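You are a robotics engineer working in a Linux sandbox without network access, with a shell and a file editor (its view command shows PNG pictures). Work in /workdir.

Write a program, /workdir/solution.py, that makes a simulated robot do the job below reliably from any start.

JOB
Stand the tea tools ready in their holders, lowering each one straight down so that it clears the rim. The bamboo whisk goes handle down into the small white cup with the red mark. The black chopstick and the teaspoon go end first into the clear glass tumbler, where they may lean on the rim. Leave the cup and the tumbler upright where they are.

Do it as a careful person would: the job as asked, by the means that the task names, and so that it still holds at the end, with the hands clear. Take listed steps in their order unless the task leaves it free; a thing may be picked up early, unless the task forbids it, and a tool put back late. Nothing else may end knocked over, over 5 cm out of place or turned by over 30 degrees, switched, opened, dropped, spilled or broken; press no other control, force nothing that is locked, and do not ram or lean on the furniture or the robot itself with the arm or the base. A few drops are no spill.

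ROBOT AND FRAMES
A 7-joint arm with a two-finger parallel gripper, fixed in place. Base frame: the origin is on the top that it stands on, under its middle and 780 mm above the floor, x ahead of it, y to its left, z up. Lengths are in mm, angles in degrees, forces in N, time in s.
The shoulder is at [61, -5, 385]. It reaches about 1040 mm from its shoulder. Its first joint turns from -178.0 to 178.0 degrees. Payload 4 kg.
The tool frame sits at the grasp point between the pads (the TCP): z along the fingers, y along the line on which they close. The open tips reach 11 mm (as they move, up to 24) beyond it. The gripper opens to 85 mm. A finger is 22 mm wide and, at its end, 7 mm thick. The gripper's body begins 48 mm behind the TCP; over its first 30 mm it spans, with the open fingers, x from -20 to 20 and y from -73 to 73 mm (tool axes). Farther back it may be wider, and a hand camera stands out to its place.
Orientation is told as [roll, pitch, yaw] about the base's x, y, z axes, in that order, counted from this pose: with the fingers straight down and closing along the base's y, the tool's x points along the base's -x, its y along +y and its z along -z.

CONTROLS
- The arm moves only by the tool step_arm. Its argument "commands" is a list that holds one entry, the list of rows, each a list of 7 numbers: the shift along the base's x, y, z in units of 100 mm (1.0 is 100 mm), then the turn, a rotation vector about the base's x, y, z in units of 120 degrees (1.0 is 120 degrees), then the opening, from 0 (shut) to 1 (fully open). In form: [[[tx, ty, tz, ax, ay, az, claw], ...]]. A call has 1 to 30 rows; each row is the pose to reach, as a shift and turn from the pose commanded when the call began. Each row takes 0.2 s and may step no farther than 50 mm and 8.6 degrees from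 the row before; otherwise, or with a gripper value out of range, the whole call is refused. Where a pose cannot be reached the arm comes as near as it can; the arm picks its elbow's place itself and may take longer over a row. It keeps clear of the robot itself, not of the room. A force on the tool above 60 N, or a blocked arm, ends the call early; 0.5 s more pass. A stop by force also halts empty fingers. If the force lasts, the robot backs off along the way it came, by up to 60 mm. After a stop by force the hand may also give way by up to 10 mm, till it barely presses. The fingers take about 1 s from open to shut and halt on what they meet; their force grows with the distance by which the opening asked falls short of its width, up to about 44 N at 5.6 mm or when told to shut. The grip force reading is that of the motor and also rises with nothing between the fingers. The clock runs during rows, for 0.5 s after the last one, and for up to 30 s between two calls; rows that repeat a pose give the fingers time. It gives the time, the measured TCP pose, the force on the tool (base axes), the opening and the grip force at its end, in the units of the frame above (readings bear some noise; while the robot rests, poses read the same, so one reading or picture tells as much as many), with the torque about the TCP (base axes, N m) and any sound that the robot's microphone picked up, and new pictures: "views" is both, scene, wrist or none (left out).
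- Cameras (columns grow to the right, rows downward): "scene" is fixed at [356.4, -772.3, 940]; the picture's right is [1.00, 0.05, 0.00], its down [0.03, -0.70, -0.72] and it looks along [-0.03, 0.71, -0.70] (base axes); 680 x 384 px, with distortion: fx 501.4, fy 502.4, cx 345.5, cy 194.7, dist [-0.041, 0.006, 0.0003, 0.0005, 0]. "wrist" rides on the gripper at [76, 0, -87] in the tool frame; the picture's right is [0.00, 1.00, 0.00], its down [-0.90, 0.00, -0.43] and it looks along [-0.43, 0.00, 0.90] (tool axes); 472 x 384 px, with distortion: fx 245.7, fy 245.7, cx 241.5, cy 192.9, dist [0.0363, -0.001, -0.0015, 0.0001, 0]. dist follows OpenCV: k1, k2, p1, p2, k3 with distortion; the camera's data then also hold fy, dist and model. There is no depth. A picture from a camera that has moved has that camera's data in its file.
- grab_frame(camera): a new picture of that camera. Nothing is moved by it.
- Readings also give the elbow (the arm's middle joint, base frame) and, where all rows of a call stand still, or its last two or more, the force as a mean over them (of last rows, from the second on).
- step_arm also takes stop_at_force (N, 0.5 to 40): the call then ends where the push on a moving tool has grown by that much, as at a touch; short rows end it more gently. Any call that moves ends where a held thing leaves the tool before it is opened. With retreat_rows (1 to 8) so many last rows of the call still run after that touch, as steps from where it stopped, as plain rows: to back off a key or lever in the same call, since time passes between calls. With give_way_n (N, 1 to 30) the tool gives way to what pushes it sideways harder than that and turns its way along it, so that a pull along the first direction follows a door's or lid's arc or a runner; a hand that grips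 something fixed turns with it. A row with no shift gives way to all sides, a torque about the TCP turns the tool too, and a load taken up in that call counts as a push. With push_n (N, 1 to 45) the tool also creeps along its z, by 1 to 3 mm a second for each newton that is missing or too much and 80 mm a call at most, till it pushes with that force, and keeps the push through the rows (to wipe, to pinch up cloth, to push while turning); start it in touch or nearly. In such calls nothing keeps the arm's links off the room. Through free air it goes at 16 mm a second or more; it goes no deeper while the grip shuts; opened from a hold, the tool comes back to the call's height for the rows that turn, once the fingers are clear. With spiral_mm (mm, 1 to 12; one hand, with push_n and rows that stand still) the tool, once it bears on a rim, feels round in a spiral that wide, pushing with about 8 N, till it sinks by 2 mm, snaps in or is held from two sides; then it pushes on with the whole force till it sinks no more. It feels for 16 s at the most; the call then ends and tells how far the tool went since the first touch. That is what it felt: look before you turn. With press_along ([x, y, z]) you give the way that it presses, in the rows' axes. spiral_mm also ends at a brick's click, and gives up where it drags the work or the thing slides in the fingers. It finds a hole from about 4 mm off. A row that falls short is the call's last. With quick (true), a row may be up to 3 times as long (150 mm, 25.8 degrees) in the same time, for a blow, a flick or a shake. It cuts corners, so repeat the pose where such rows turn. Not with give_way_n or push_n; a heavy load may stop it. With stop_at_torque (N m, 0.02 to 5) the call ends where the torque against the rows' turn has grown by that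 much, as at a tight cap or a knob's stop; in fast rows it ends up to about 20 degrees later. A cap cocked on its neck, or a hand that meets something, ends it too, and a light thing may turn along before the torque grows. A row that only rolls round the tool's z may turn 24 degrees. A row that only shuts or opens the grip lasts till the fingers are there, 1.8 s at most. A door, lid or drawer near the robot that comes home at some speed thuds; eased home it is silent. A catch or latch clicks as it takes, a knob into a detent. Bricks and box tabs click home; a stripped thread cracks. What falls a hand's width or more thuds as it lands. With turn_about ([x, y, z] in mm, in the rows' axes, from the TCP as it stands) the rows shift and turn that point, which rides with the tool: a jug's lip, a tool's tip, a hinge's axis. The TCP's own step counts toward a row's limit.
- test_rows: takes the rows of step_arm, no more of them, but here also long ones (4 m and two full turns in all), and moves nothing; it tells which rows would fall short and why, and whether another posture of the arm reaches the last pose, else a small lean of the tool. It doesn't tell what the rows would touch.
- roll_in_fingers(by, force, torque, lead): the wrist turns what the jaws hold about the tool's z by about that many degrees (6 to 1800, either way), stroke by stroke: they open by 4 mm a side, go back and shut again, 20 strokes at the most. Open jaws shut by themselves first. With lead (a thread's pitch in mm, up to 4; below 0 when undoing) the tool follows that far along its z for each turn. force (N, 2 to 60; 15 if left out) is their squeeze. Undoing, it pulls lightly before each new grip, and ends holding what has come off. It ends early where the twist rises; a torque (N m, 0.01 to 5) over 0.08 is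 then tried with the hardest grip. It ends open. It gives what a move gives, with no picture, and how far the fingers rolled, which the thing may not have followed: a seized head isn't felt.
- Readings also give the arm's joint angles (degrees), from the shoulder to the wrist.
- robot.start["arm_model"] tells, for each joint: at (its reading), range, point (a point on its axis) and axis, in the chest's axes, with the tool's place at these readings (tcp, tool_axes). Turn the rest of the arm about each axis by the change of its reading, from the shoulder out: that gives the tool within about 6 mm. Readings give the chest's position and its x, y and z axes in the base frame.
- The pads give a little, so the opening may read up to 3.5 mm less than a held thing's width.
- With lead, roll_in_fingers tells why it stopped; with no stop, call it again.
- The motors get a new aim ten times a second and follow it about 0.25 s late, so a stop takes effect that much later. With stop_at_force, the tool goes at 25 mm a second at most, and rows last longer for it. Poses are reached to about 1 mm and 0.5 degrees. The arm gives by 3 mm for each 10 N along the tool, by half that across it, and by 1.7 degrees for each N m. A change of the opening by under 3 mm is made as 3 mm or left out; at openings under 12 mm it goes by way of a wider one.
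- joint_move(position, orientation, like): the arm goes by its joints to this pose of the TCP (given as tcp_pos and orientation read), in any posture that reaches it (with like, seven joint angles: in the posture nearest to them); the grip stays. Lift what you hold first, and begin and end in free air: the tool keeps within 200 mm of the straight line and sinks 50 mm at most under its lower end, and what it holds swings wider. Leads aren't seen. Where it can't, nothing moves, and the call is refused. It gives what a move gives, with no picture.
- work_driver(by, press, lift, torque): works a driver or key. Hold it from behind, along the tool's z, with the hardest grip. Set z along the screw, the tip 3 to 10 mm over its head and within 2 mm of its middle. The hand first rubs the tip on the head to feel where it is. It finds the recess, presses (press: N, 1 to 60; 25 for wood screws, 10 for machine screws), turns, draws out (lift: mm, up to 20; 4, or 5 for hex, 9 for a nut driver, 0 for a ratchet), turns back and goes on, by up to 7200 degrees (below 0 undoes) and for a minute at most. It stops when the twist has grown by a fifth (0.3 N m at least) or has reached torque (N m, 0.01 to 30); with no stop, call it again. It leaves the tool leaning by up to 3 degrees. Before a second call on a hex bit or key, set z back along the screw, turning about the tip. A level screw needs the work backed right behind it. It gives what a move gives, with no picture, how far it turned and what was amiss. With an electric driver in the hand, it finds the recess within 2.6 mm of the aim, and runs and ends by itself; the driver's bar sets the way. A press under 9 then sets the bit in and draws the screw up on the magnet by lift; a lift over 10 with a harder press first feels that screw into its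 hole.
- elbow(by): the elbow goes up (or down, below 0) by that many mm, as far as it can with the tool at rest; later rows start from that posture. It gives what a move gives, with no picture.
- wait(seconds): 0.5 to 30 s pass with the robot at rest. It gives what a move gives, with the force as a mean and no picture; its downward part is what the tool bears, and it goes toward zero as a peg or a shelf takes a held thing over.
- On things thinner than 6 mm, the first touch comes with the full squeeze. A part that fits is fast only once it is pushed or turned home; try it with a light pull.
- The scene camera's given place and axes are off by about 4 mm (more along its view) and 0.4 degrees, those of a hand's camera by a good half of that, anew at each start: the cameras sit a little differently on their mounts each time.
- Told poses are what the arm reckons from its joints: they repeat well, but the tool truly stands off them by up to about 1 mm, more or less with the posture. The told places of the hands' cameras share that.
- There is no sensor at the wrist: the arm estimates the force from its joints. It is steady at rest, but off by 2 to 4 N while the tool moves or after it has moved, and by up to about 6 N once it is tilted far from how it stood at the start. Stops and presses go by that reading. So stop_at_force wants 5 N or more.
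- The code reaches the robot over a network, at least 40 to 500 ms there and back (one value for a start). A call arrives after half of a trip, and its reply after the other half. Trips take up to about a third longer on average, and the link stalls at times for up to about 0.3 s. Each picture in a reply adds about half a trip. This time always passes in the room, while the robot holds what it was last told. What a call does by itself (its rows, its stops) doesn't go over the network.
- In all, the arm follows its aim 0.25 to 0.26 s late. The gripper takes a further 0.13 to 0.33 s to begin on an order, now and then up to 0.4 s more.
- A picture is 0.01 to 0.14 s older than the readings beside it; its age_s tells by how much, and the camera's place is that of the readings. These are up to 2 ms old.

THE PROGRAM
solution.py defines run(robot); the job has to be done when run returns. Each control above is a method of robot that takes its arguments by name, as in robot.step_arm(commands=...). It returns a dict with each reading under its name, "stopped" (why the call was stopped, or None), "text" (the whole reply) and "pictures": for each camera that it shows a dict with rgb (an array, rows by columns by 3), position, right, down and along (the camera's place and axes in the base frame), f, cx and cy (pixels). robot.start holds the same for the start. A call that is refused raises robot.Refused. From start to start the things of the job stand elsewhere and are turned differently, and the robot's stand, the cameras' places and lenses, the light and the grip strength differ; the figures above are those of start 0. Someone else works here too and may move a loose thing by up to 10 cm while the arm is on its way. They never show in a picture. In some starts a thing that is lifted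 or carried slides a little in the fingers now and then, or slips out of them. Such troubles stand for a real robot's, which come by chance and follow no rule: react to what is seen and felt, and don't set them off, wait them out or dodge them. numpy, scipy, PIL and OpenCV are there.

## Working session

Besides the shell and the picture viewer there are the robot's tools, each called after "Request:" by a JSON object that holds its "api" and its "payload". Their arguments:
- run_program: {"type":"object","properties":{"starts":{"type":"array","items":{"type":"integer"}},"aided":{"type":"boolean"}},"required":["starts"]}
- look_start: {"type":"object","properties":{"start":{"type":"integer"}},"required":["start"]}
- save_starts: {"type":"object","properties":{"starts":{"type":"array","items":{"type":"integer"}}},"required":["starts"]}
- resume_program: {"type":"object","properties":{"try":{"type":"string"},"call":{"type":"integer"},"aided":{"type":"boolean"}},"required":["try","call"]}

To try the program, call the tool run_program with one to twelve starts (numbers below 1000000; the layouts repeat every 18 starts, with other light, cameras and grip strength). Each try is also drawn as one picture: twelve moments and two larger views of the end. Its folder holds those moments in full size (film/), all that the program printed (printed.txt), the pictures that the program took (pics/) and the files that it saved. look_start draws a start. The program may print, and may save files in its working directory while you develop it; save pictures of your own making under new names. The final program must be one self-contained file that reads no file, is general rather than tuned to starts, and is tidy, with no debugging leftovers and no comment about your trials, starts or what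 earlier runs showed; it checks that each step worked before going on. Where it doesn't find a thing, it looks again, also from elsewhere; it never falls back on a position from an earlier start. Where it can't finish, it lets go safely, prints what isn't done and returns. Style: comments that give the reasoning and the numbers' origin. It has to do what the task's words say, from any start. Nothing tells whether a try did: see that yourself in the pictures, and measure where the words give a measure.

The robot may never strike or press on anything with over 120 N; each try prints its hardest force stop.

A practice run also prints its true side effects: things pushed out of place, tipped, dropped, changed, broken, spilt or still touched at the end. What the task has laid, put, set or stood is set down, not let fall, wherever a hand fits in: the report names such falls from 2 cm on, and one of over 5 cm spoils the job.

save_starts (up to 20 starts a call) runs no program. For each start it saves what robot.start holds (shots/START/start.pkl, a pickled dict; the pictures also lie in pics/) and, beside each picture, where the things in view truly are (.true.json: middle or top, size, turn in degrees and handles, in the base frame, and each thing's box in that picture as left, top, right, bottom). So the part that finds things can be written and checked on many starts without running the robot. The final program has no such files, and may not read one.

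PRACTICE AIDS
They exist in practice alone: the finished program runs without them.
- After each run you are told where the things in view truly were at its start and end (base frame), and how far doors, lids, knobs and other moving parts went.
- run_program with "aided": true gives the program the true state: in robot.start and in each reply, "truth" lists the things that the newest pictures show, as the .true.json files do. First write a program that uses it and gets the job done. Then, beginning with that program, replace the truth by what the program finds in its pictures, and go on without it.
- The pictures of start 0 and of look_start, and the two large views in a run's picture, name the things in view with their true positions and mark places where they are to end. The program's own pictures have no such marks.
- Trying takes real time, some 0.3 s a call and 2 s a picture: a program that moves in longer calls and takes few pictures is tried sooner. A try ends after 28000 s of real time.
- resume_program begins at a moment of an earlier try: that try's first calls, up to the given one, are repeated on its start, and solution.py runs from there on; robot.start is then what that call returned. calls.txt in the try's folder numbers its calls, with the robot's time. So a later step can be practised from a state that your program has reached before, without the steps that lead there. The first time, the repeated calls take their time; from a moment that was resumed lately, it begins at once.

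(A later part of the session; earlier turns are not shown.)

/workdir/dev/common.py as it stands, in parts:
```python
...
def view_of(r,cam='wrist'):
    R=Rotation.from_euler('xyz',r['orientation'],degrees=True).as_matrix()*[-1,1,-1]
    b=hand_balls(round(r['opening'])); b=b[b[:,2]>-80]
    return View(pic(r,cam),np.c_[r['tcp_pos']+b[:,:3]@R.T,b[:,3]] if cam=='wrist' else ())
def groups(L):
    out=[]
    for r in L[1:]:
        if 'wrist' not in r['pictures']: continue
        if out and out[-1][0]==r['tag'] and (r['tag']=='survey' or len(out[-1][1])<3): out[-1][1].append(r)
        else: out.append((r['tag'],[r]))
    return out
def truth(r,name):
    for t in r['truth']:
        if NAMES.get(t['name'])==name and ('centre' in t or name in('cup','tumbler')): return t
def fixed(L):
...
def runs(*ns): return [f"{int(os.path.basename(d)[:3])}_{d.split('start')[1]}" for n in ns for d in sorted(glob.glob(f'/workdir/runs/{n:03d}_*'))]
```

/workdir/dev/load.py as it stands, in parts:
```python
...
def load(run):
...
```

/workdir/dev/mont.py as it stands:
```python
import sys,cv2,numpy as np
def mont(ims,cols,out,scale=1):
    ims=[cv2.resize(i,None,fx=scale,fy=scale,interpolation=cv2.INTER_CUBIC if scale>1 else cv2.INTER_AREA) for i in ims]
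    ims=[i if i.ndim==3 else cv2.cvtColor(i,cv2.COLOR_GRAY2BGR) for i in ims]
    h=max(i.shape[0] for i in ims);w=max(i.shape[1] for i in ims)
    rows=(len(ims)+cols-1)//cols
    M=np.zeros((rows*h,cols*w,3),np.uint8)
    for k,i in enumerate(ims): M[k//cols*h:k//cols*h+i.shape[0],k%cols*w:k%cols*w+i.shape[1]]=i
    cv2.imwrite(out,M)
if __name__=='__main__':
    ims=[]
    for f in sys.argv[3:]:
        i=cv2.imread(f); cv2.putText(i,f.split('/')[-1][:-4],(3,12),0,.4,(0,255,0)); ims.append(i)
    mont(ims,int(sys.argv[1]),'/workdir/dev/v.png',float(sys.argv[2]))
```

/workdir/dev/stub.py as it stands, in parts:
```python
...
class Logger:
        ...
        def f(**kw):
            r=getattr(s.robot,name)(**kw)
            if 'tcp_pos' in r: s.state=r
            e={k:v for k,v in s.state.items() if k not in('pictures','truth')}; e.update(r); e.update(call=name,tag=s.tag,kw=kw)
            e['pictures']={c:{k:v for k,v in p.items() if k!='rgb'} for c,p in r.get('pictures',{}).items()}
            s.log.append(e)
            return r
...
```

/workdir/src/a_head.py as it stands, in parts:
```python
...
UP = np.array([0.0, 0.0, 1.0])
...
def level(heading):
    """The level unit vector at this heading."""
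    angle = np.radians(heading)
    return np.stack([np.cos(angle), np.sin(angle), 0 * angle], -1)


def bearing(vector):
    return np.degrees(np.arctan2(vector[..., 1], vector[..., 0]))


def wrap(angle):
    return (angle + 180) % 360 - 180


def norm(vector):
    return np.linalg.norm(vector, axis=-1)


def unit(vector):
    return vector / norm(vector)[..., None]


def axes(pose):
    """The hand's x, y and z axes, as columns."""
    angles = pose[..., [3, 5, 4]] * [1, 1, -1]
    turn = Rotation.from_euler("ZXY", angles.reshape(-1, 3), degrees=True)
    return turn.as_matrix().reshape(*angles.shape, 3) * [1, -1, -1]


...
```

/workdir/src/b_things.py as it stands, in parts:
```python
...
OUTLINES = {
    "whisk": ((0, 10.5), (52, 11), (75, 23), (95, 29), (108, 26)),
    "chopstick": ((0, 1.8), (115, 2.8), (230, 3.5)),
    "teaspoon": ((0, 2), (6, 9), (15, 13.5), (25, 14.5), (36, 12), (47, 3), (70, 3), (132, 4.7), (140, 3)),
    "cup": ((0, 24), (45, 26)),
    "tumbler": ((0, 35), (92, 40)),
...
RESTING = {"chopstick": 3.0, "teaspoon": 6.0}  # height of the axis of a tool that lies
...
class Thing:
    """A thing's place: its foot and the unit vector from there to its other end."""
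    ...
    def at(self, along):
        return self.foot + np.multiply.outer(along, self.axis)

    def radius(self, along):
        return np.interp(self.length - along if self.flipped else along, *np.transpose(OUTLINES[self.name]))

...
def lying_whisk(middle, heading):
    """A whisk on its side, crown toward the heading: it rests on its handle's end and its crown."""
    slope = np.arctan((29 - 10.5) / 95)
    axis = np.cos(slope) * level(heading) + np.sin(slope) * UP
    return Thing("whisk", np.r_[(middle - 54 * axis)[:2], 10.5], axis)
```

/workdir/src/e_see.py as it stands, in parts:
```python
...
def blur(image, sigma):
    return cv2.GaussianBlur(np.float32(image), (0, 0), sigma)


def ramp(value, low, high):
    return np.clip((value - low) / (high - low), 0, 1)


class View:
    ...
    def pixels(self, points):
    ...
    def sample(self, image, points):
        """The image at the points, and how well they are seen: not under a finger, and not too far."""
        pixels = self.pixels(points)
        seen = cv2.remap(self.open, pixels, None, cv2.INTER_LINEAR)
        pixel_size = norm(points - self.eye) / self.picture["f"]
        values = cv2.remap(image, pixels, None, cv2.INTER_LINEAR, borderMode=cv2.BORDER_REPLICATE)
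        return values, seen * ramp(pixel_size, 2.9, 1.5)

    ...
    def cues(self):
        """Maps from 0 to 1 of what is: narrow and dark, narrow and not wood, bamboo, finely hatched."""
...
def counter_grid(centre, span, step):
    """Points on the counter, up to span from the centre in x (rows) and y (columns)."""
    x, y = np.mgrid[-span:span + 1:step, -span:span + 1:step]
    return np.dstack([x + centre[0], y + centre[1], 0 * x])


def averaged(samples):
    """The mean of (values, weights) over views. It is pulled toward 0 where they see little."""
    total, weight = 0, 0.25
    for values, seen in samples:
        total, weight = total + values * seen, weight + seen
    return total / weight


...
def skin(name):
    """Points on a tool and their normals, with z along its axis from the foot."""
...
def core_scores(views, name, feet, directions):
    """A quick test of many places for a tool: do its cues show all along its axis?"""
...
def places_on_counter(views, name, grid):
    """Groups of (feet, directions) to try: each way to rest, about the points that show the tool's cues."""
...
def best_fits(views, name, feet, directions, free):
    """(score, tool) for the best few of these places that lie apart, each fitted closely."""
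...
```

```bash
cd /workdir && export OMP_NUM_THREADS=1 OPENBLAS_NUM_THREADS=1 && cat > dev/tooltest.py <<'E'
from common import *
def err(tool,t):
    c=np.array(t['centre'],float); e=norm((tool.middle-c)[:2])
    if tool.name=='whisk': return f"e{e:.1f} tilt{np.degrees(np.arccos(tool.axis[2])):.0f}/{t['tilt']:.0f}"
    d=level(t['yaw']); o=(tool.middle-c)*[1,1,0]
    return f"al{o@d:.0f} ac{o@level(t['yaw']+90):.1f} a{wrap(bearing(-tool.axis)-t['yaw']):.0f}"
if __name__=='__main__':
  for run in runs(*map(int,sys.argv[1:])):
    L=load(run); G=groups(L); V=[view_of(r) for r in G[0][1]]
    grid=counter_grid((480,0),540,3)
    for n in('whisk','chopstick','teaspoon'):
        t0=time.time()
        tr=[truth(r,n) for r in [L[0]]+G[0][1] if truth(r,n)]
        fits=sorted([f for feet,d in places_on_counter(V,n,grid) for f in best_fits(V,n,feet,d,False)],key=lambda f:-f[0])
        print(run,n,' | '.join(f"{s:.2f} {err(t,tr[-1])}" for s,t in fits[:3]),f'{time.time()-t0:.1f}s')
E
cd dev && python3 tooltest.py 7
```

```text
7_20 whisk 0.17 e296.7 tilt0/0 | 0.16 e171.5 tilt180/0 | 0.16 e206.4 tilt79/0 1.4s
7_20 chopstick 0.42 al-3 ac1.3 a0 | 0.42 al-3 ac1.3 a-180 | 0.37 al-30 ac1.2 a0 1.1s
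7_20 teaspoon 0.32 al1 ac-1.6 a-0 | 0.15 al89 ac-17.0 a-124 | 0.14 al2 ac-2.2 a179 0.8s
7_21 whisk 0.20 e293.8 tilt79/0 | 0.19 e257.9 tilt180/0 | 0.17 e299.4 tilt0/0 1.7s
7_21 chopstick 0.47 al4 ac-2.0 a-0 | 0.45 al4 ac-1.7 a180 | 0.38 al-20 ac-1.7 a-0 1.0s
7_21 teaspoon 0.29 al1 ac4.6 a-0 | 0.17 al132 ac13.6 a-71 | 0.13 al131 ac13.1 a110 0.8s
7_22 whisk 0.21 e1.8 tilt0/0 | 0.21 e302.5 tilt0/0 | 0.18 e311.8 tilt180/0 1.3s
7_22 chopstick 0.53 al-3 ac-2.5 a0 | 0.50 al-4 ac-2.4 a-180 | 0.45 al-31 ac-2.5 a0 1.1s
7_22 teaspoon 0.34 al-2 ac2.8 a0 | 0.16 al193 ac-139.4 a79 | 0.13 al-247 ac90.1 a-144 0.8s
7_26 whisk 0.25 e2.0 tilt0/0 | 0.19 e234.3 tilt79/0 | 0.17 e199.5 tilt180/0 1.3s
7_26 chopstick 0.47 al-13 ac-1.5 a0 | 0.46 al-3 ac-1.5 a-180 | 0.38 al-34 ac-1.5 a-180 1.0s
7_26 teaspoon 0.37 al3 ac0.7 a-1 | 0.37 al3 ac0.6 a-0 | 0.15 al142 ac-168.5 a-7 0.8s
7_31 whisk 0.16 e121.2 tilt0/0 | 0.16 e848.0 tilt180/0 | 0.15 e343.2 tilt79/0 1.4s
7_31 chopstick 0.43 al-28 ac-3.1 a1 | 0.43 al-1 ac-2.9 a-180 | 0.41 al-28 ac-3.1 a-180 1.0s
7_31 teaspoon 0.34 al0 ac4.0 a0 | 0.16 al119 ac194.4 a158 | 0.15 al122 ac192.1 a-20 0.7s
7_32 whisk 0.28 e5.1 tilt0/0 | 0.22 e219.9 tilt79/0 | 0.17 e339.1 tilt0/0 1.3s
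7_32 chopstick 0.52 al4 ac0.2 a-0 | 0.49 al5 ac0.2 a-180 | 0.48 al-13 ac0.3 a0 1.0s
7_32 teaspoon 0.27 al-2 ac-4.1 a0 | 0.18 al-64 ac-88.9 a111 | 0.13 al-65 ac-88.7 a-71 0.8s
7_33 whisk 0.20 e231.4 tilt79/0 | 0.15 e355.6 tilt0/0 | 0.15 e324.4 tilt180/0 1.4s
7_33 chopstick 0.33 al-20 ac2.8 a-180 | 0.32 al-12 ac3.1 a0 | 0.32 al3 ac3.2 a1 1.0s
7_33 teaspoon 0.27 al4 ac2.4 a1 | 0.15 al-162 ac74.5 a140 | 0.12 al5 ac1.7 a180 0.8s
7_35 whisk 0.25 e284.0 tilt79/0 | 0.18 e344.2 tilt180/0 | 0.17 e278.3 tilt79/0 1.3s
7_35 chopstick 0.42 al2 ac4.4 a0 | 0.41 al1 ac4.3 a-180 | 0.40 al-22 ac4.2 a0 1.0s
7_35 teaspoon 0.32 al1 ac4.9 a0 | 0.16 al56 ac-134.0 a-179 | 0.11 al-248 ac94.9 a-146 0.8s
```

```bash
cd /workdir/dev && export OMP_NUM_THREADS=1 OPENBLAS_NUM_THREADS=1 && cat > crops.py <<'E'
from common import *
def crop(im,v,c,half=75,out=120):
    p=v.pixels(np.array(c,float)); s=v.picture['f']/((c-v.eye)@v.axes[:,2])*half*2/out
    M=np.array([[s,0,p[0]-s*out/2],[0,s,p[1]-s*out/2]])
    return cv2.warpAffine(im,M,(out,out),flags=cv2.WARP_INVERSE_MAP|cv2.INTER_CUBIC)
def g2(im): return np.repeat(np.clip(im*255,0,255).astype(np.uint8)[...,None],3,2)
if __name__=='__main__':
  rows=[]
  for run in runs(7):
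    L=load(run); G=groups(L); 
    t=[truth(r,'whisk') for r in [L[0]]+G[0][1] if truth(r,'whisk')][-1]; c=np.array(t['centre'],float)
    V=sorted([view_of(r) for r in G[0][1]],key=lambda v:-v.sample(v.hue,c[None,None])[1][0,0]+norm(v.eye-c)/5000)[:3]
    rows.append(np.hstack([crop(im,v,c) for v in V for im in (v.picture['rgb'][:,:,::-1],g2(v.hue+.2),g2(v.cues[...,2]),g2(v.cues[...,3]))]))
  cv2.imwrite('v.png',np.vstack(rows))
E
python3 crops.py
```

```text
(no output)
```

View /workdir/dev/v.png

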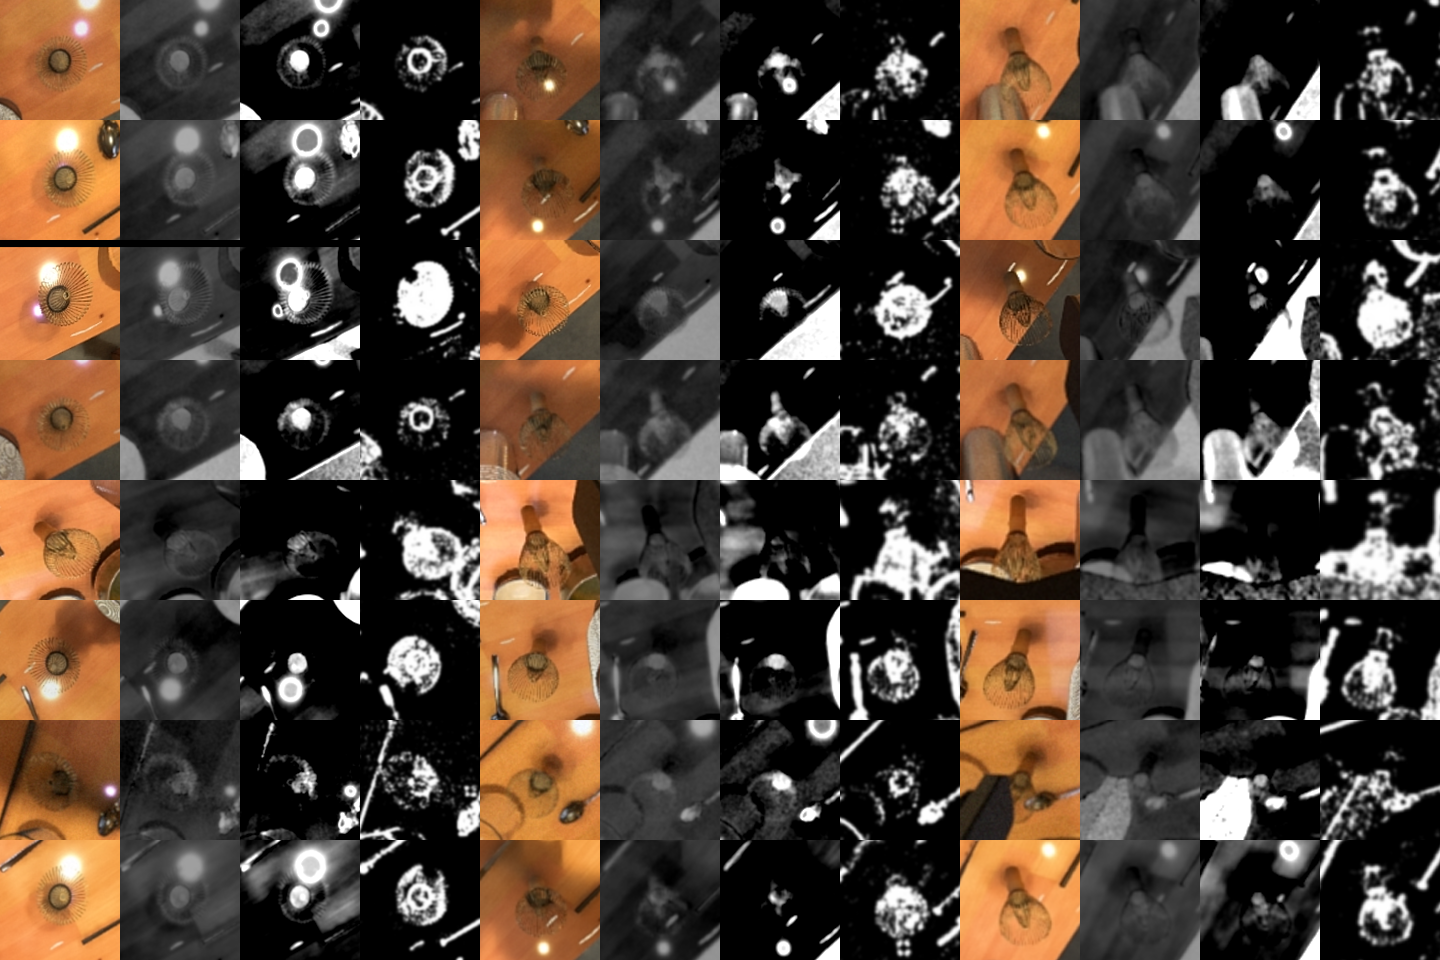

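```bash
cd /workdir/dev && export OMP_NUM_THREADS=1 OPENBLAS_NUM_THREADS=1 && cat > t1.py <<'E'
from crops import *
rows=[]
for run in runs(9):
    L=load(run); G=groups(L); ims=[]
    for tag,rs in G:
        if 'whisk' in tag and tag.split()[0] in('look','check','hover','close'):
            for r in rs:
                t=truth(r,'whisk')
                if not t: continue
                v=view_of(r); im=crop(v.picture['rgb'][:,:,::-1],v,np.array(t['centre'],float),85,150).copy()
                cv2.putText(im,f"{run}:{r['i']} {tag[:5]} {t['tilt']:.0f}",(2,10),0,.35,(0,255,0)); rows.append(im)
print(len(rows))
mont(rows,10,'v.png',1)
E
python3 t1.py
```

```text
53
```

View /workdir/dev/v.png

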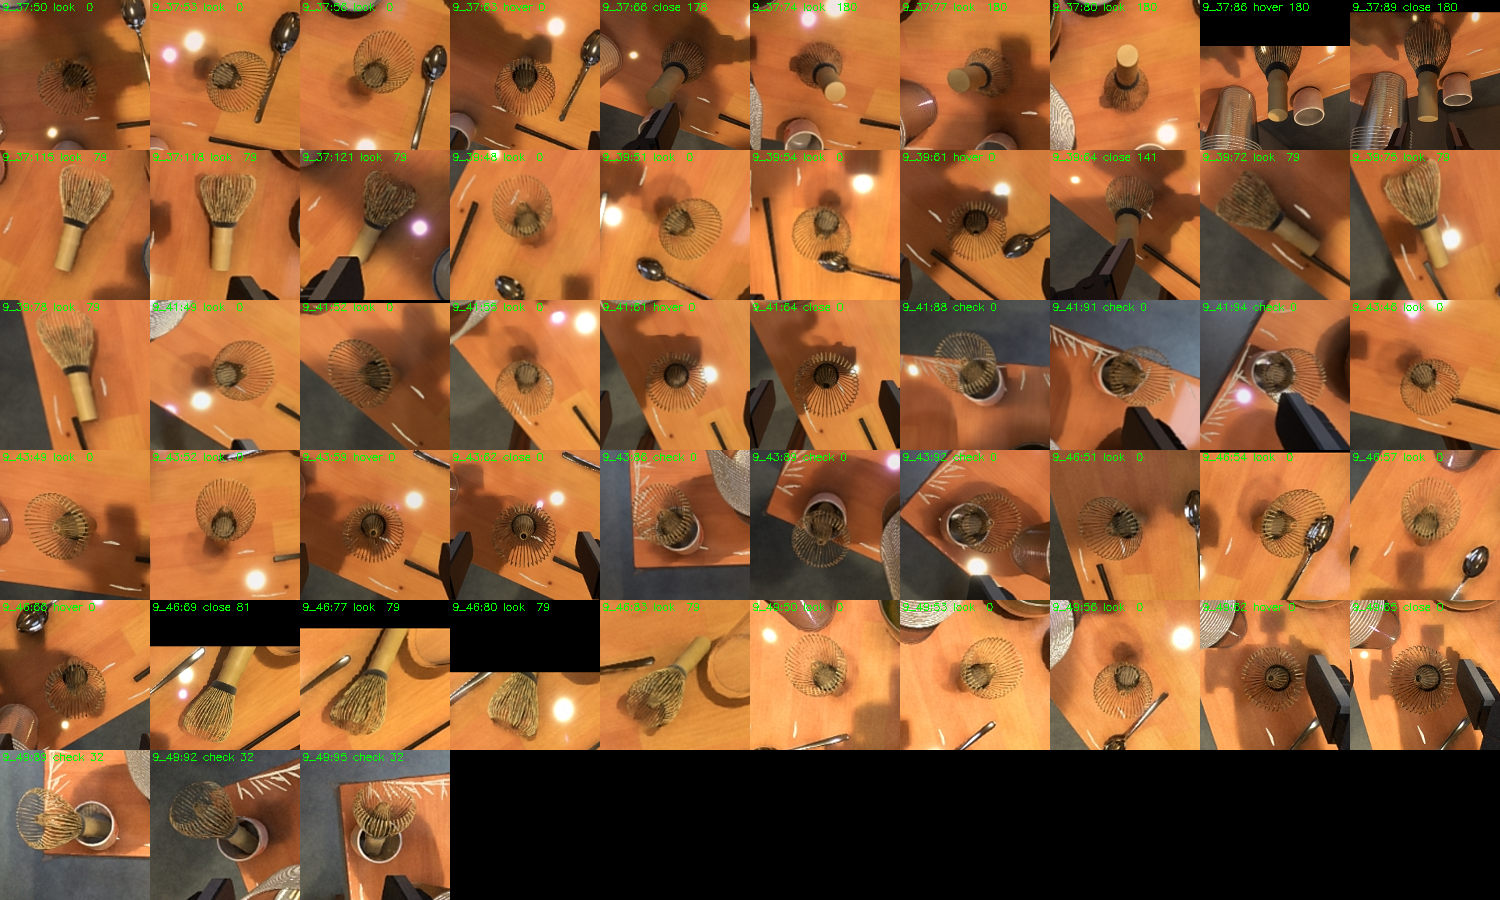

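```bash
cd /workdir/dev && export OMP_NUM_THREADS=1 OPENBLAS_NUM_THREADS=1 && cat > t2.py <<'E'
from crops import *
def cues(self):
    size = int(80 * self.picture["f"] / max(self.eye[2]-50, 100)) | 1
    window = np.ones((size, size), np.uint8)
    red=np.log(self.rgb[..., 0] + 10)
    dark = cv2.morphologyEx(blur(red,0.7), cv2.MORPH_BLACKHAT, window)
    warm=ramp(self.hue,0.45,0.3)
    light = np.log(self.rgb[..., :2].mean(-1) + 15)
    lap=blur(light,0.6)-blur(light,1.3)
    g=blur(abs(lap),0.9); noise=np.quantile(g[self.open>0],0.3)
    g=cv2.morphologyEx(g,cv2.MORPH_OPEN,cv2.getStructuringElement(cv2.MORPH_ELLIPSE,(7,7)))
    return ramp(dark,0.03,0.35)*warm, ramp(dark,0.4,1.1), ramp(g,1.1*noise,2*noise+0.002)*warm
rows=[]
for run in runs(7):
    L=load(run); G=groups(L); 
    t=[truth(r,'whisk') for r in [L[0]]+G[0][1] if truth(r,'whisk')][-1]; c=np.array(t['centre'],float)
    V=sorted([view_of(r) for r in G[0][1]],key=lambda v:-v.sample(v.hue,c[None,None])[1][0,0]+norm(v.eye-c)/5000)[:3]
    rows.append(np.hstack([crop(im,v,c) for v in V for im in (v.picture['rgb'][:,:,::-1],*map(g2,cues(v)))]))
cv2.imwrite('v.png',np.vstack(rows))
E
python3 t2.py
```

```text
(no output)
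```

View /workdir/dev/v.png

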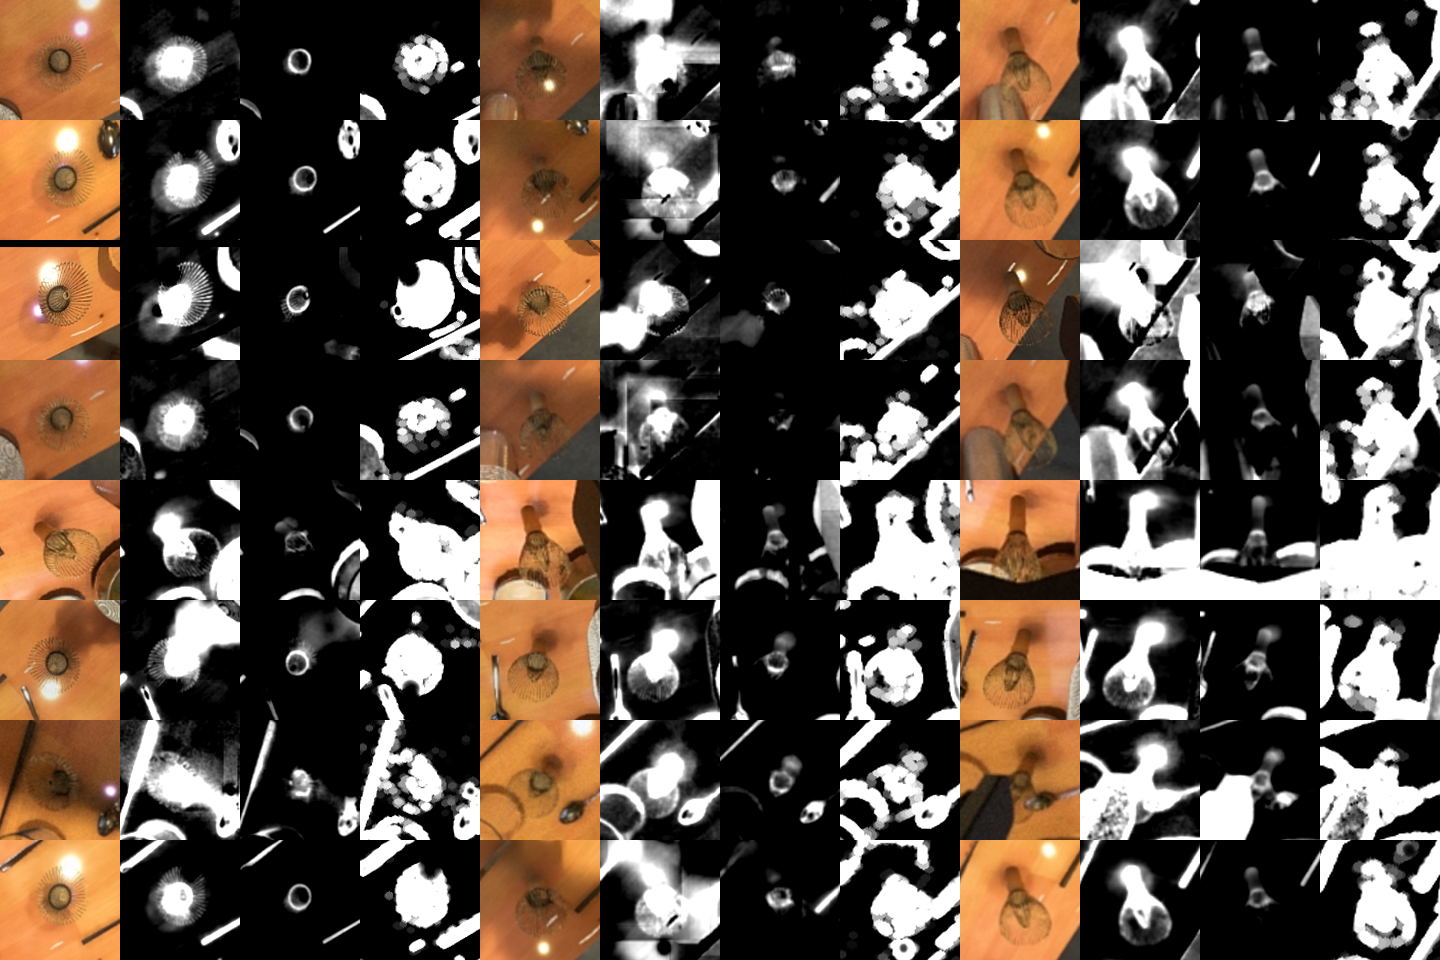

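```bash
cd /workdir/dev && export OMP_NUM_THREADS=1 OPENBLAS_NUM_THREADS=1 && cat >> crops.py <<'E'
def draw(v,tool,im=None,col=(0,255,0),k=1):
    im=v.picture['rgb'][:,:,::-1].copy() if im is None else im
    s=np.linspace(0,tool.length,24); c=tool.at(s); side=unit(np.cross(tool.axis,c-v.eye))
    for sg in(1,-1): cv2.polylines(im,[np.int32(((v.pixels(c+sg*side*tool.radius(s)[:,None])+.5)*k-.5)*8)],False,col,1,cv2.LINE_AA,3)
    if tool.name not in RESTING:
      a=unit(np.cross(tool.axis,[.3,.5,.1])); b=np.cross(tool.axis,a); t=np.linspace(0,6.283,30)[:,None]
      for s in ((0,tool.length) if tool.name!='whisk' else (0,50,tool.length)):
        cv2.polylines(im,[np.int32(((v.pixels(tool.at(s)+tool.radius(s)*(a*np.cos(t)+b*np.sin(t)))+.5)*k-.5)*8)],False,col,1,cv2.LINE_AA,3)
    return im
E
cat > t3.py <<'E'
from crops import *
from tooltest import err
ims=[]
for run in runs(5,9):
    L=load(run); G=groups(L)
    for tag,rs in G:
        ts=[truth(r,'whisk') for r in rs if truth(r,'whisk')]
        if not ts or not 70<ts[-1]['tilt']<80 or 'whisk' not in tag and run[0]=='9': continue
        V=[view_of(r) for r in rs]; c=np.array(ts[-1]['centre'],float)
        fits=sorted([f for feet,d in places_on_counter(V,'whisk',counter_grid(c,150,3)) for f in best_fits(V,'whisk',feet,d,False)],key=lambda f:-f[0])
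        print(run,tag,rs[0]['i'],' | '.join(f"{s:.2f} {err(t,ts[-1])} h{bearing(t.axis):.0f}" for s,t in fits[:3]))
        v=V[0]; t=fits[0][1]
        if run[0]=='9':
          # side-on unrolled picture
          s,o=np.mgrid[-10:120:.25,-40:40:.25]; side=unit(np.cross(t.axis,t.middle-v.eye))
          im=v.sample(v.picture['rgb'],t.at(s)+o[...,None]*side)[0][:,:,::-1].copy()
          for ss in range(0,111,10): cv2.line(im,(0,(ss+10)*4),(12,(ss+10)*4),(0,255,0))
          for ss in range(0,109,3):
            for sg in(1,-1): cv2.circle(im,(int((40+sg*t.radius(ss))*4),(ss+10)*4),1,(0,255,0),-1)
          ims.append(im)
mont(ims,4,'v.png',1)
E
python3 t3.py
```

```text
5_18 gripped whisk 51 0.54 e3.4 tilt79/79 h-106 | 0.24 e107.2 tilt0/79 h0 | 0.21 e147.7 tilt79/79 h172
5_18 lifted whisk 54 0.54 e3.1 tilt79/79 h-107 | 0.26 e131.3 tilt79/79 h-124 | 0.24 e135.6 tilt0/79 h0
5_18 above whisk 58 0.67 e1.4 tilt79/79 h-107 | 0.25 e95.7 tilt0/79 h0 | 0.24 e4.6 tilt0/79 h0
5_18 check whisk 69 0.50 e1.4 tilt79/79 h-106 | 0.22 e15.6 tilt0/79 h0 | 0.18 e95.3 tilt0/79 h0
5_18 look chopstick 76 0.54 e1.1 tilt79/79 h-107 | 0.22 e20.5 tilt180/79 h0 | 0.18 e33.7 tilt180/79 h0
5_18 hover chopstick 87 0.20 e109.5 tilt0/79 h0 | 0.20 e149.6 tilt79/79 h-144 | 0.16 e156.6 tilt0/79 h0
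5_18 close chopstick 90 0.22 e143.3 tilt79/79 h-139 | 0.21 e149.5 tilt79/79 h-144 | 0.19 e140.8 tilt79/79 h51
5_18 gripped chopstick 96 0.27 e122.7 tilt0/79 h0 | 0.24 e139.7 tilt79/79 h-148 | 0.24 e148.2 tilt79/79 h54
5_18 lifted chopstick 99 0.22 e143.0 tilt79/79 h-136 | 0.21 e147.0 tilt79/79 h-145 | 0.18 e105.8 tilt180/79 h0
5_18 above chopstick 103 0.20 e76.5 tilt180/79 h0 | 0.18 e108.4 tilt180/79 h0 | 0.14 e72.0 tilt0/79 h0
5_18 check chopstick 115 0.47 e4.3 tilt79/79 h-107 | 0.32 e32.1 tilt180/79 h0 | 0.20 e94.5 tilt180/79 h0
5_18 look teaspoon 122 0.55 e3.7 tilt79/79 h-107 | 0.25 e93.7 tilt79/79 h27 | 0.21 e82.3 tilt0/79 h0
5_18 hover teaspoon 134 0.63 e1.3 tilt79/79 h-105 | 0.39 e107.4 tilt79/79 h41 | 0.32 e101.7 tilt79/79 h42
5_18 close teaspoon 137 0.61 e0.5 tilt79/79 h-105 | 0.28 e45.3 tilt0/79 h0 | 0.28 e37.5 tilt79/79 h-10
5_18 gripped teaspoon 143 0.52 e2.7 tilt79/79 h-101 | 0.37 e9.6 tilt79/79 h-98 | 0.28 e49.8 tilt0/79 h0
5_18 look teaspoon 152 0.52 e3.7 tilt79/79 h-106 | 0.24 e133.2 tilt79/79 h-112 | 0.21 e83.2 tilt0/79 h0
5_18 hover teaspoon 163 0.61 e0.3 tilt79/79 h-105 | 0.27 e99.0 tilt79/79 h51 | 0.23 e98.8 tilt79/79 h46
5_18 close teaspoon 166 0.57 e0.6 tilt79/79 h-105 | 0.30 e50.0 tilt0/79 h0 | 0.29 e38.8 tilt79/79 h-10
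5_18 gripped teaspoon 172 0.49 e4.3 tilt79/79 h-101 | 0.45 e3.7 tilt79/79 h-101 | 0.26 e9.2 tilt79/79 h90
5_18 look teaspoon 182 0.54 e3.6 tilt79/79 h-107 | 0.22 e83.3 tilt0/79 h0 | 0.19 e101.5 tilt79/79 h35
5_18 hover teaspoon 193 0.52 e2.3 tilt79/79 h-107 | 0.27 e117.4 tilt79/79 h55 | 0.25 e105.4 tilt79/79 h55
5_18 close teaspoon 196 0.34 e3.4 tilt79/79 h-100 | 0.26 e116.9 tilt79/79 h97 | 0.22 e49.5 tilt0/79 h0
5_18 gripped teaspoon 202 0.44 e2.9 tilt79/79 h-102 | 0.25 e4.2 tilt79/79 h-79 | 0.18 e46.4 tilt0/79 h0
5_18 lifted teaspoon 205 0.50 e0.8 tilt79/79 h-106 | 0.22 e6.9 tilt79/79 h-134 | 0.22 e42.3 tilt79/79 h-8
5_18 above teaspoon 209 0.34 e3.5 tilt79/79 h-107 | 0.15 e76.2 tilt0/79 h0 | 0.14 e149.2 tilt180/79 h0
5_18 check teaspoon 219 0.48 e3.7 tilt79/79 h-107 | 0.32 e31.4 tilt180/79 h0 | 0.32 e31.6 tilt180/79 h0
9_37 above whisk 103 0.25 e22.7 tilt0/79 h0 | 0.25 e51.9 tilt0/79 h0 | 0.24 e83.0 tilt180/79 h0
9_37 look whisk 115 0.68 e1.4 tilt79/79 h56 | 0.66 e1.5 tilt79/79 h55 | 0.19 e112.9 tilt180/79 h0
9_39 look whisk 72 0.60 e3.8 tilt79/79 h45 | 0.29 e148.3 tilt0/79 h0 | 0.18 e49.7 tilt79/79 h-81
9_46 look whisk 77 0.61 e0.7 tilt79/79 h82 | 0.61 e0.6 tilt79/79 h82 | 0.20 e24.9 tilt180/79 h0
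```

View /workdir/dev/v.png

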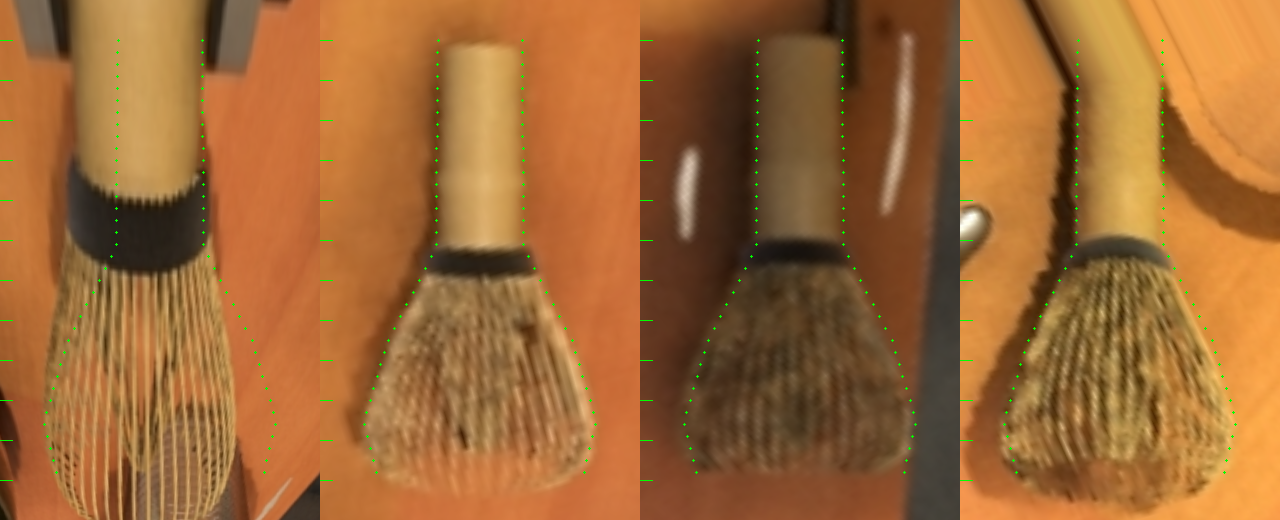

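```bash
cd /workdir/dev && export OMP_NUM_THREADS=1 OPENBLAS_NUM_THREADS=1 && cat > t4.py <<'E'
from crops import *
def cues2(self):
    mm=self.picture["f"] / max(self.eye[2]-30, 100)
    win=lambda w: np.ones((int(w*mm)|1,)*2, np.uint8)
    red=np.log(blur(self.rgb[..., 0],.7) + 10)
    warm=ramp(self.hue,0.55,0.4)
    light = np.log(self.rgb[..., :2].mean(-1) + 15)
    grain = blur(abs(light - cv2.medianBlur(light, 5)), 0.8)
    noise = np.median(grain[self.open > 0])
    h1=blur(ramp(grain, 1.5 * noise, 3 * noise + 0.02), 1)
    g=blur(abs(blur(light,0.6)-blur(light,1.3)),0.9); n2=np.quantile(g[self.open>0],0.3)
    h2=ramp(np.log(g/n2+1e-3),0.4,1.8)
    d14=cv2.morphologyEx(red, cv2.MORPH_BLACKHAT, win(14))
    d42=cv2.morphologyEx(red, cv2.MORPH_BLACKHAT, win(42))
    d80=cv2.morphologyEx(red, cv2.MORPH_BLACKHAT, win(80))
    return np.float32(np.dstack([ramp(self.hue,0,.22)*warm,h1,h2,ramp(d14,.05,.6),ramp(d42,.1,.9),blur(ramp(d80,.03,.35),1),1-warm,blur(red,1),blur(ramp(d14,.03,.2),1)]))
CN='bamboo h1 h2 d14 d42 d80 grey red d14s'.split()
def feats(views,feet,directions,margin=2.5):
    points, normals = skin('whisk')
    parts = np.eye(2)[(points[:, 2] > 54).astype(int)]
    inward = margin
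    side = unit(np.cross(directions, [0.6, 0.5, 0.62]))
    frames = np.stack([side, np.cross(directions, side), directions], 1)
    inner, outer = (feet[:, None] + probes @ frames for probes in (points - inward * normals, points + margin * normals))
    o=level(np.arange(0,360,20)); band=feet[:,None]+(13*o+55*UP)@frames
    cf=feet[:,None]+np.vstack([r*o+z*UP for r,z in((17,72),(22,85),(22,100))])@frames
    T=0;W=0.25
    for v in views:
        if not hasattr(v,'c2'): v.c2=cues2(v)
        def S(p):
            a,seen=v.sample(v.c2[...,:3].copy(),p); return np.concatenate([a,v.sample(v.c2[...,3:6].copy(),p)[0],v.sample(v.c2[...,6:].copy(),p)[0]],-1),seen
        (i,s1),(ou,s2),(b,s3),(c,s4)=S(inner),S(outer),S(band),S(cf)
        e = np.exp(-(np.einsum("...i,...i", unit(inner - v.eye), normals @ frames) / 0.25) ** 2)*(1 - 0.75 * normals[:, 2] ** 2)
        e *= s1*s2 / (e @ parts @ parts.T + 0.1)
        f=ramp(-np.einsum("...i,...i", unit(band - v.eye), o @ frames),-.6,0); f=f/f.sum(1,keepdims=True)*s3
        d=i-ou; d[...,7]=np.clip(-d[...,7]/.2,-1,1)
        s4=s4/s4.shape[1]
        T=T+np.stack([np.einsum('npc,np->nc',d,e*parts[:,0]),np.einsum('npc,np->nc',d,e*parts[:,1]),np.einsum('npc,np->nc',b,f),np.einsum('npc,np->nc',c,s4),np.einsum('npc,np->nc',i,e*parts[:,0])],1)
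        W=W+np.stack([e@parts[:,0],e@parts[:,1],f.sum(1),s4.sum(1),e@parts[:,0]],1)[...,None]
    return T/W
if __name__=='__main__':
  D=[]
  for run in runs(5,7,9):
    L=load(run); G=groups(L); F=fixed(L)
    for tag,rs in G:
        ts=[truth(r,'whisk') for r in rs if truth(r,'whisk')]
        if not ts or not(tag=='survey' or 'whisk' in tag and tag.split()[0] in('look','hover','close','check')): continue
        t=ts[-1]; c=np.array(t['centre'],float); V=[view_of(r) for r in rs]
        if t['tilt']<3: tool=Thing('whisk',c-54*UP,UP)
        elif t['tilt']>179: tool=Thing('whisk',c+54*UP,-UP)
        elif 78<t['tilt']<80: tool=lying_whisk(c,{'5_18':-106,'9_37':56,'9_39':45,'9_46':82}[run])
        else: continue
        sh=counter_grid((0,0),6,1.5).reshape(-1,3)
        P=feats(V,tool.foot+sh,np.tile(tool.axis,(len(sh),1)))
        grid=counter_grid((480,0),540,3) if tag=='survey' else counter_grid(c,150,3)
        fe=[];di=[]
        for feet,d in places_on_counter(V,'whisk',grid):
            k=np.argsort(-core_scores(V,'whisk',feet,d))[:500]; fe.append(feet[k]); di.append(d[k])
        rnd=np.random.default_rng(0); g=grid.reshape(-1,3); s=averaged((a,b) for a,b in (v.sample((v.c2[...,1]*v.c2[...,5]).copy(),grid+60*UP) for v in V)).ravel()
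        k=rnd.choice(len(g),1500,p=s**2/(s**2).sum()); fe.append(g[k]); di.append(np.tile(UP,(1500,1)))
        fe=np.vstack(fe); di=np.vstack(di); mid=fe+54*di
        ok=(norm(mid-tool.middle)>15)|(di@tool.axis<.8)
        for n in F:
            for p in F[n]: ok&=norm((mid-p)[:,:2])>OUTLINES[n][-1][1]
        N=feats(V,fe[ok],di[ok])
        D.append((run,tag,tool.axis[2],np.float32(P),sh,np.float32(N),di[ok,2]))
  pickle.dump(D,open('wf.pkl','wb')); print(len(D))
E
time python3 t4.py; cat > t5.py <<'E'
import pickle,numpy as np
np.set_printoptions(precision=2,suppress=True,linewidth=150)
D=pickle.load(open('wf.pkl','rb'))
CN='bamboo h1 h2 d14 d42 d80 grey red d14s'.split(); PN='handle crown band fill hfill'.split()
for nm,sel in(('up',lambda z:z>.9),('inv',lambda z:z<-.9),('ly',lambda z:abs(z)<.9)):
    P=np.array([d[3][(d[3][:,2,3]+d[3][:,1,1]).argmax()] for d in D if sel(d[2])]); N=np.vstack([d[5][sel(d[6])] for d in D])
    print(nm,len(P),CN)
    for j,p in enumerate(PN): print(p.ljust(7),P[:,j].mean(0),P[:,j].std(0),np.quantile(N[:,j],.995,axis=0))
E
python3 t5.py
```

```text
49
up 42 ['bamboo', 'h1', 'h2', 'd14', 'd42', 'd80', 'grey', 'red', 'd14s']
handle  [ 0.21  0.02  0.   -0.07  0.01  0.04 -0.    0.06  0.01] [0.08 0.05 0.02 0.1  0.1  0.05 0.   0.23 0.1 ] [0.25 0.26 0.29 0.22 0.23 0.21 0.05 0.55 0.24]
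crown   [ 0.14  0.38  0.22  0.06  0.08  0.16 -0.    0.39  0.16] [0.06 0.09 0.1  0.06 0.06 0.07 0.01 0.18 0.09] [0.19 0.18 0.22 0.15 0.17 0.2  0.04 0.43 0.19]
band    [0.32 0.82 0.87 0.46 0.63 0.87 0.   3.99 0.68] [0.16 0.07 0.05 0.13 0.07 0.05 0.   0.41 0.07] [0.91 0.83 0.87 0.46 0.65 0.86 0.34 5.   0.63]
fill    [0.2  0.69 0.76 0.08 0.17 0.61 0.   4.42 0.25] [0.12 0.17 0.12 0.03 0.04 0.08 0.   0.31 0.06] [0.9  0.65 0.73 0.25 0.45 0.82 0.37 4.98 0.45]
hfill   [0.52 0.71 0.81 0.2  0.46 0.86 0.   4.04 0.49] [0.16 0.14 0.07 0.09 0.11 0.05 0.   0.36 0.11] [0.91 0.9  0.91 0.55 0.69 0.88 0.32 5.   0.7 ]
inv 3 ['bamboo', 'h1', 'h2', 'd14', 'd42', 'd80', 'grey', 'red', 'd14s']
handle  [ 0.26 -0.1  -0.14 -0.07  0.2   0.26 -0.    0.23  0.02] [0.13 0.07 0.03 0.12 0.22 0.16 0.   0.36 0.17] [0.29 0.28 0.3  0.2  0.21 0.21 0.07 0.43 0.25]
crown   [0.22 0.44 0.25 0.27 0.38 0.4  0.   0.71 0.39] [0.17 0.11 0.09 0.18 0.17 0.05 0.   0.03 0.2 ] [0.16 0.19 0.23 0.16 0.19 0.19 0.03 0.5  0.2 ]
band    [0.52 0.45 0.73 0.68 0.73 0.82 0.05 3.43 0.71] [0.07 0.22 0.14 0.07 0.06 0.04 0.07 0.5  0.05] [0.92 0.84 0.88 0.5  0.66 0.88 0.31 4.95 0.68]
fill    [0.4  0.62 0.72 0.24 0.5  0.8  0.01 3.8  0.46] [0.17 0.07 0.07 0.13 0.18 0.05 0.01 0.49 0.17] [0.92 0.76 0.8  0.3  0.5  0.82 0.31 4.92 0.52]
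hfill   [0.5  0.09 0.37 0.1  0.44 0.75 0.   4.04 0.29] [0.04 0.1  0.15 0.02 0.16 0.03 0.   0.41 0.09] [0.92 0.86 0.88 0.4  0.58 0.84 0.4  4.92 0.6 ]
ly 4 ['bamboo', 'h1', 'h2', 'd14', 'd42', 'd80', 'grey', 'red', 'd14s']
handle  [ 0.59 -0.08  0.04 -0.18 -0.16 -0.1  -0.01 -0.29 -0.18] [0.05 0.05 0.05 0.02 0.02 0.04 0.01 0.05 0.07] [0.28 0.22 0.28 0.18 0.22 0.2  0.04 0.61 0.22]
crown   [ 0.51  0.44  0.28 -0.03 -0.01  0.15  0.    0.21  0.04] [0.12 0.08 0.11 0.06 0.04 0.08 0.   0.16 0.07] [0.21 0.21 0.22 0.14 0.16 0.17 0.03 0.38 0.18]
band    [0.74 0.75 0.89 0.72 0.71 0.88 0.   4.09 0.81] [0.08 0.05 0.01 0.11 0.12 0.04 0.   0.17 0.07] [0.92 0.86 0.9  0.66 0.63 0.84 0.15 4.99 0.74]
fill    [0.66 0.81 0.84 0.11 0.15 0.75 0.   4.58 0.39] [0.1  0.09 0.07 0.04 0.03 0.04 0.   0.07 0.08] [0.91 0.8  0.89 0.53 0.5  0.82 0.2  5.01 0.7 ]
hfill   [0.71 0.26 0.68 0.15 0.16 0.59 0.   4.59 0.4 ] [0.09 0.03 0.07 0.05 0.04 0.02 0.   0.09 0.07] [0.91 0.78 0.87 0.54 0.59 0.8  0.27 4.91 0.69]
real	0m43.814s
user	0m45.257s
sys	0m1.942s
```

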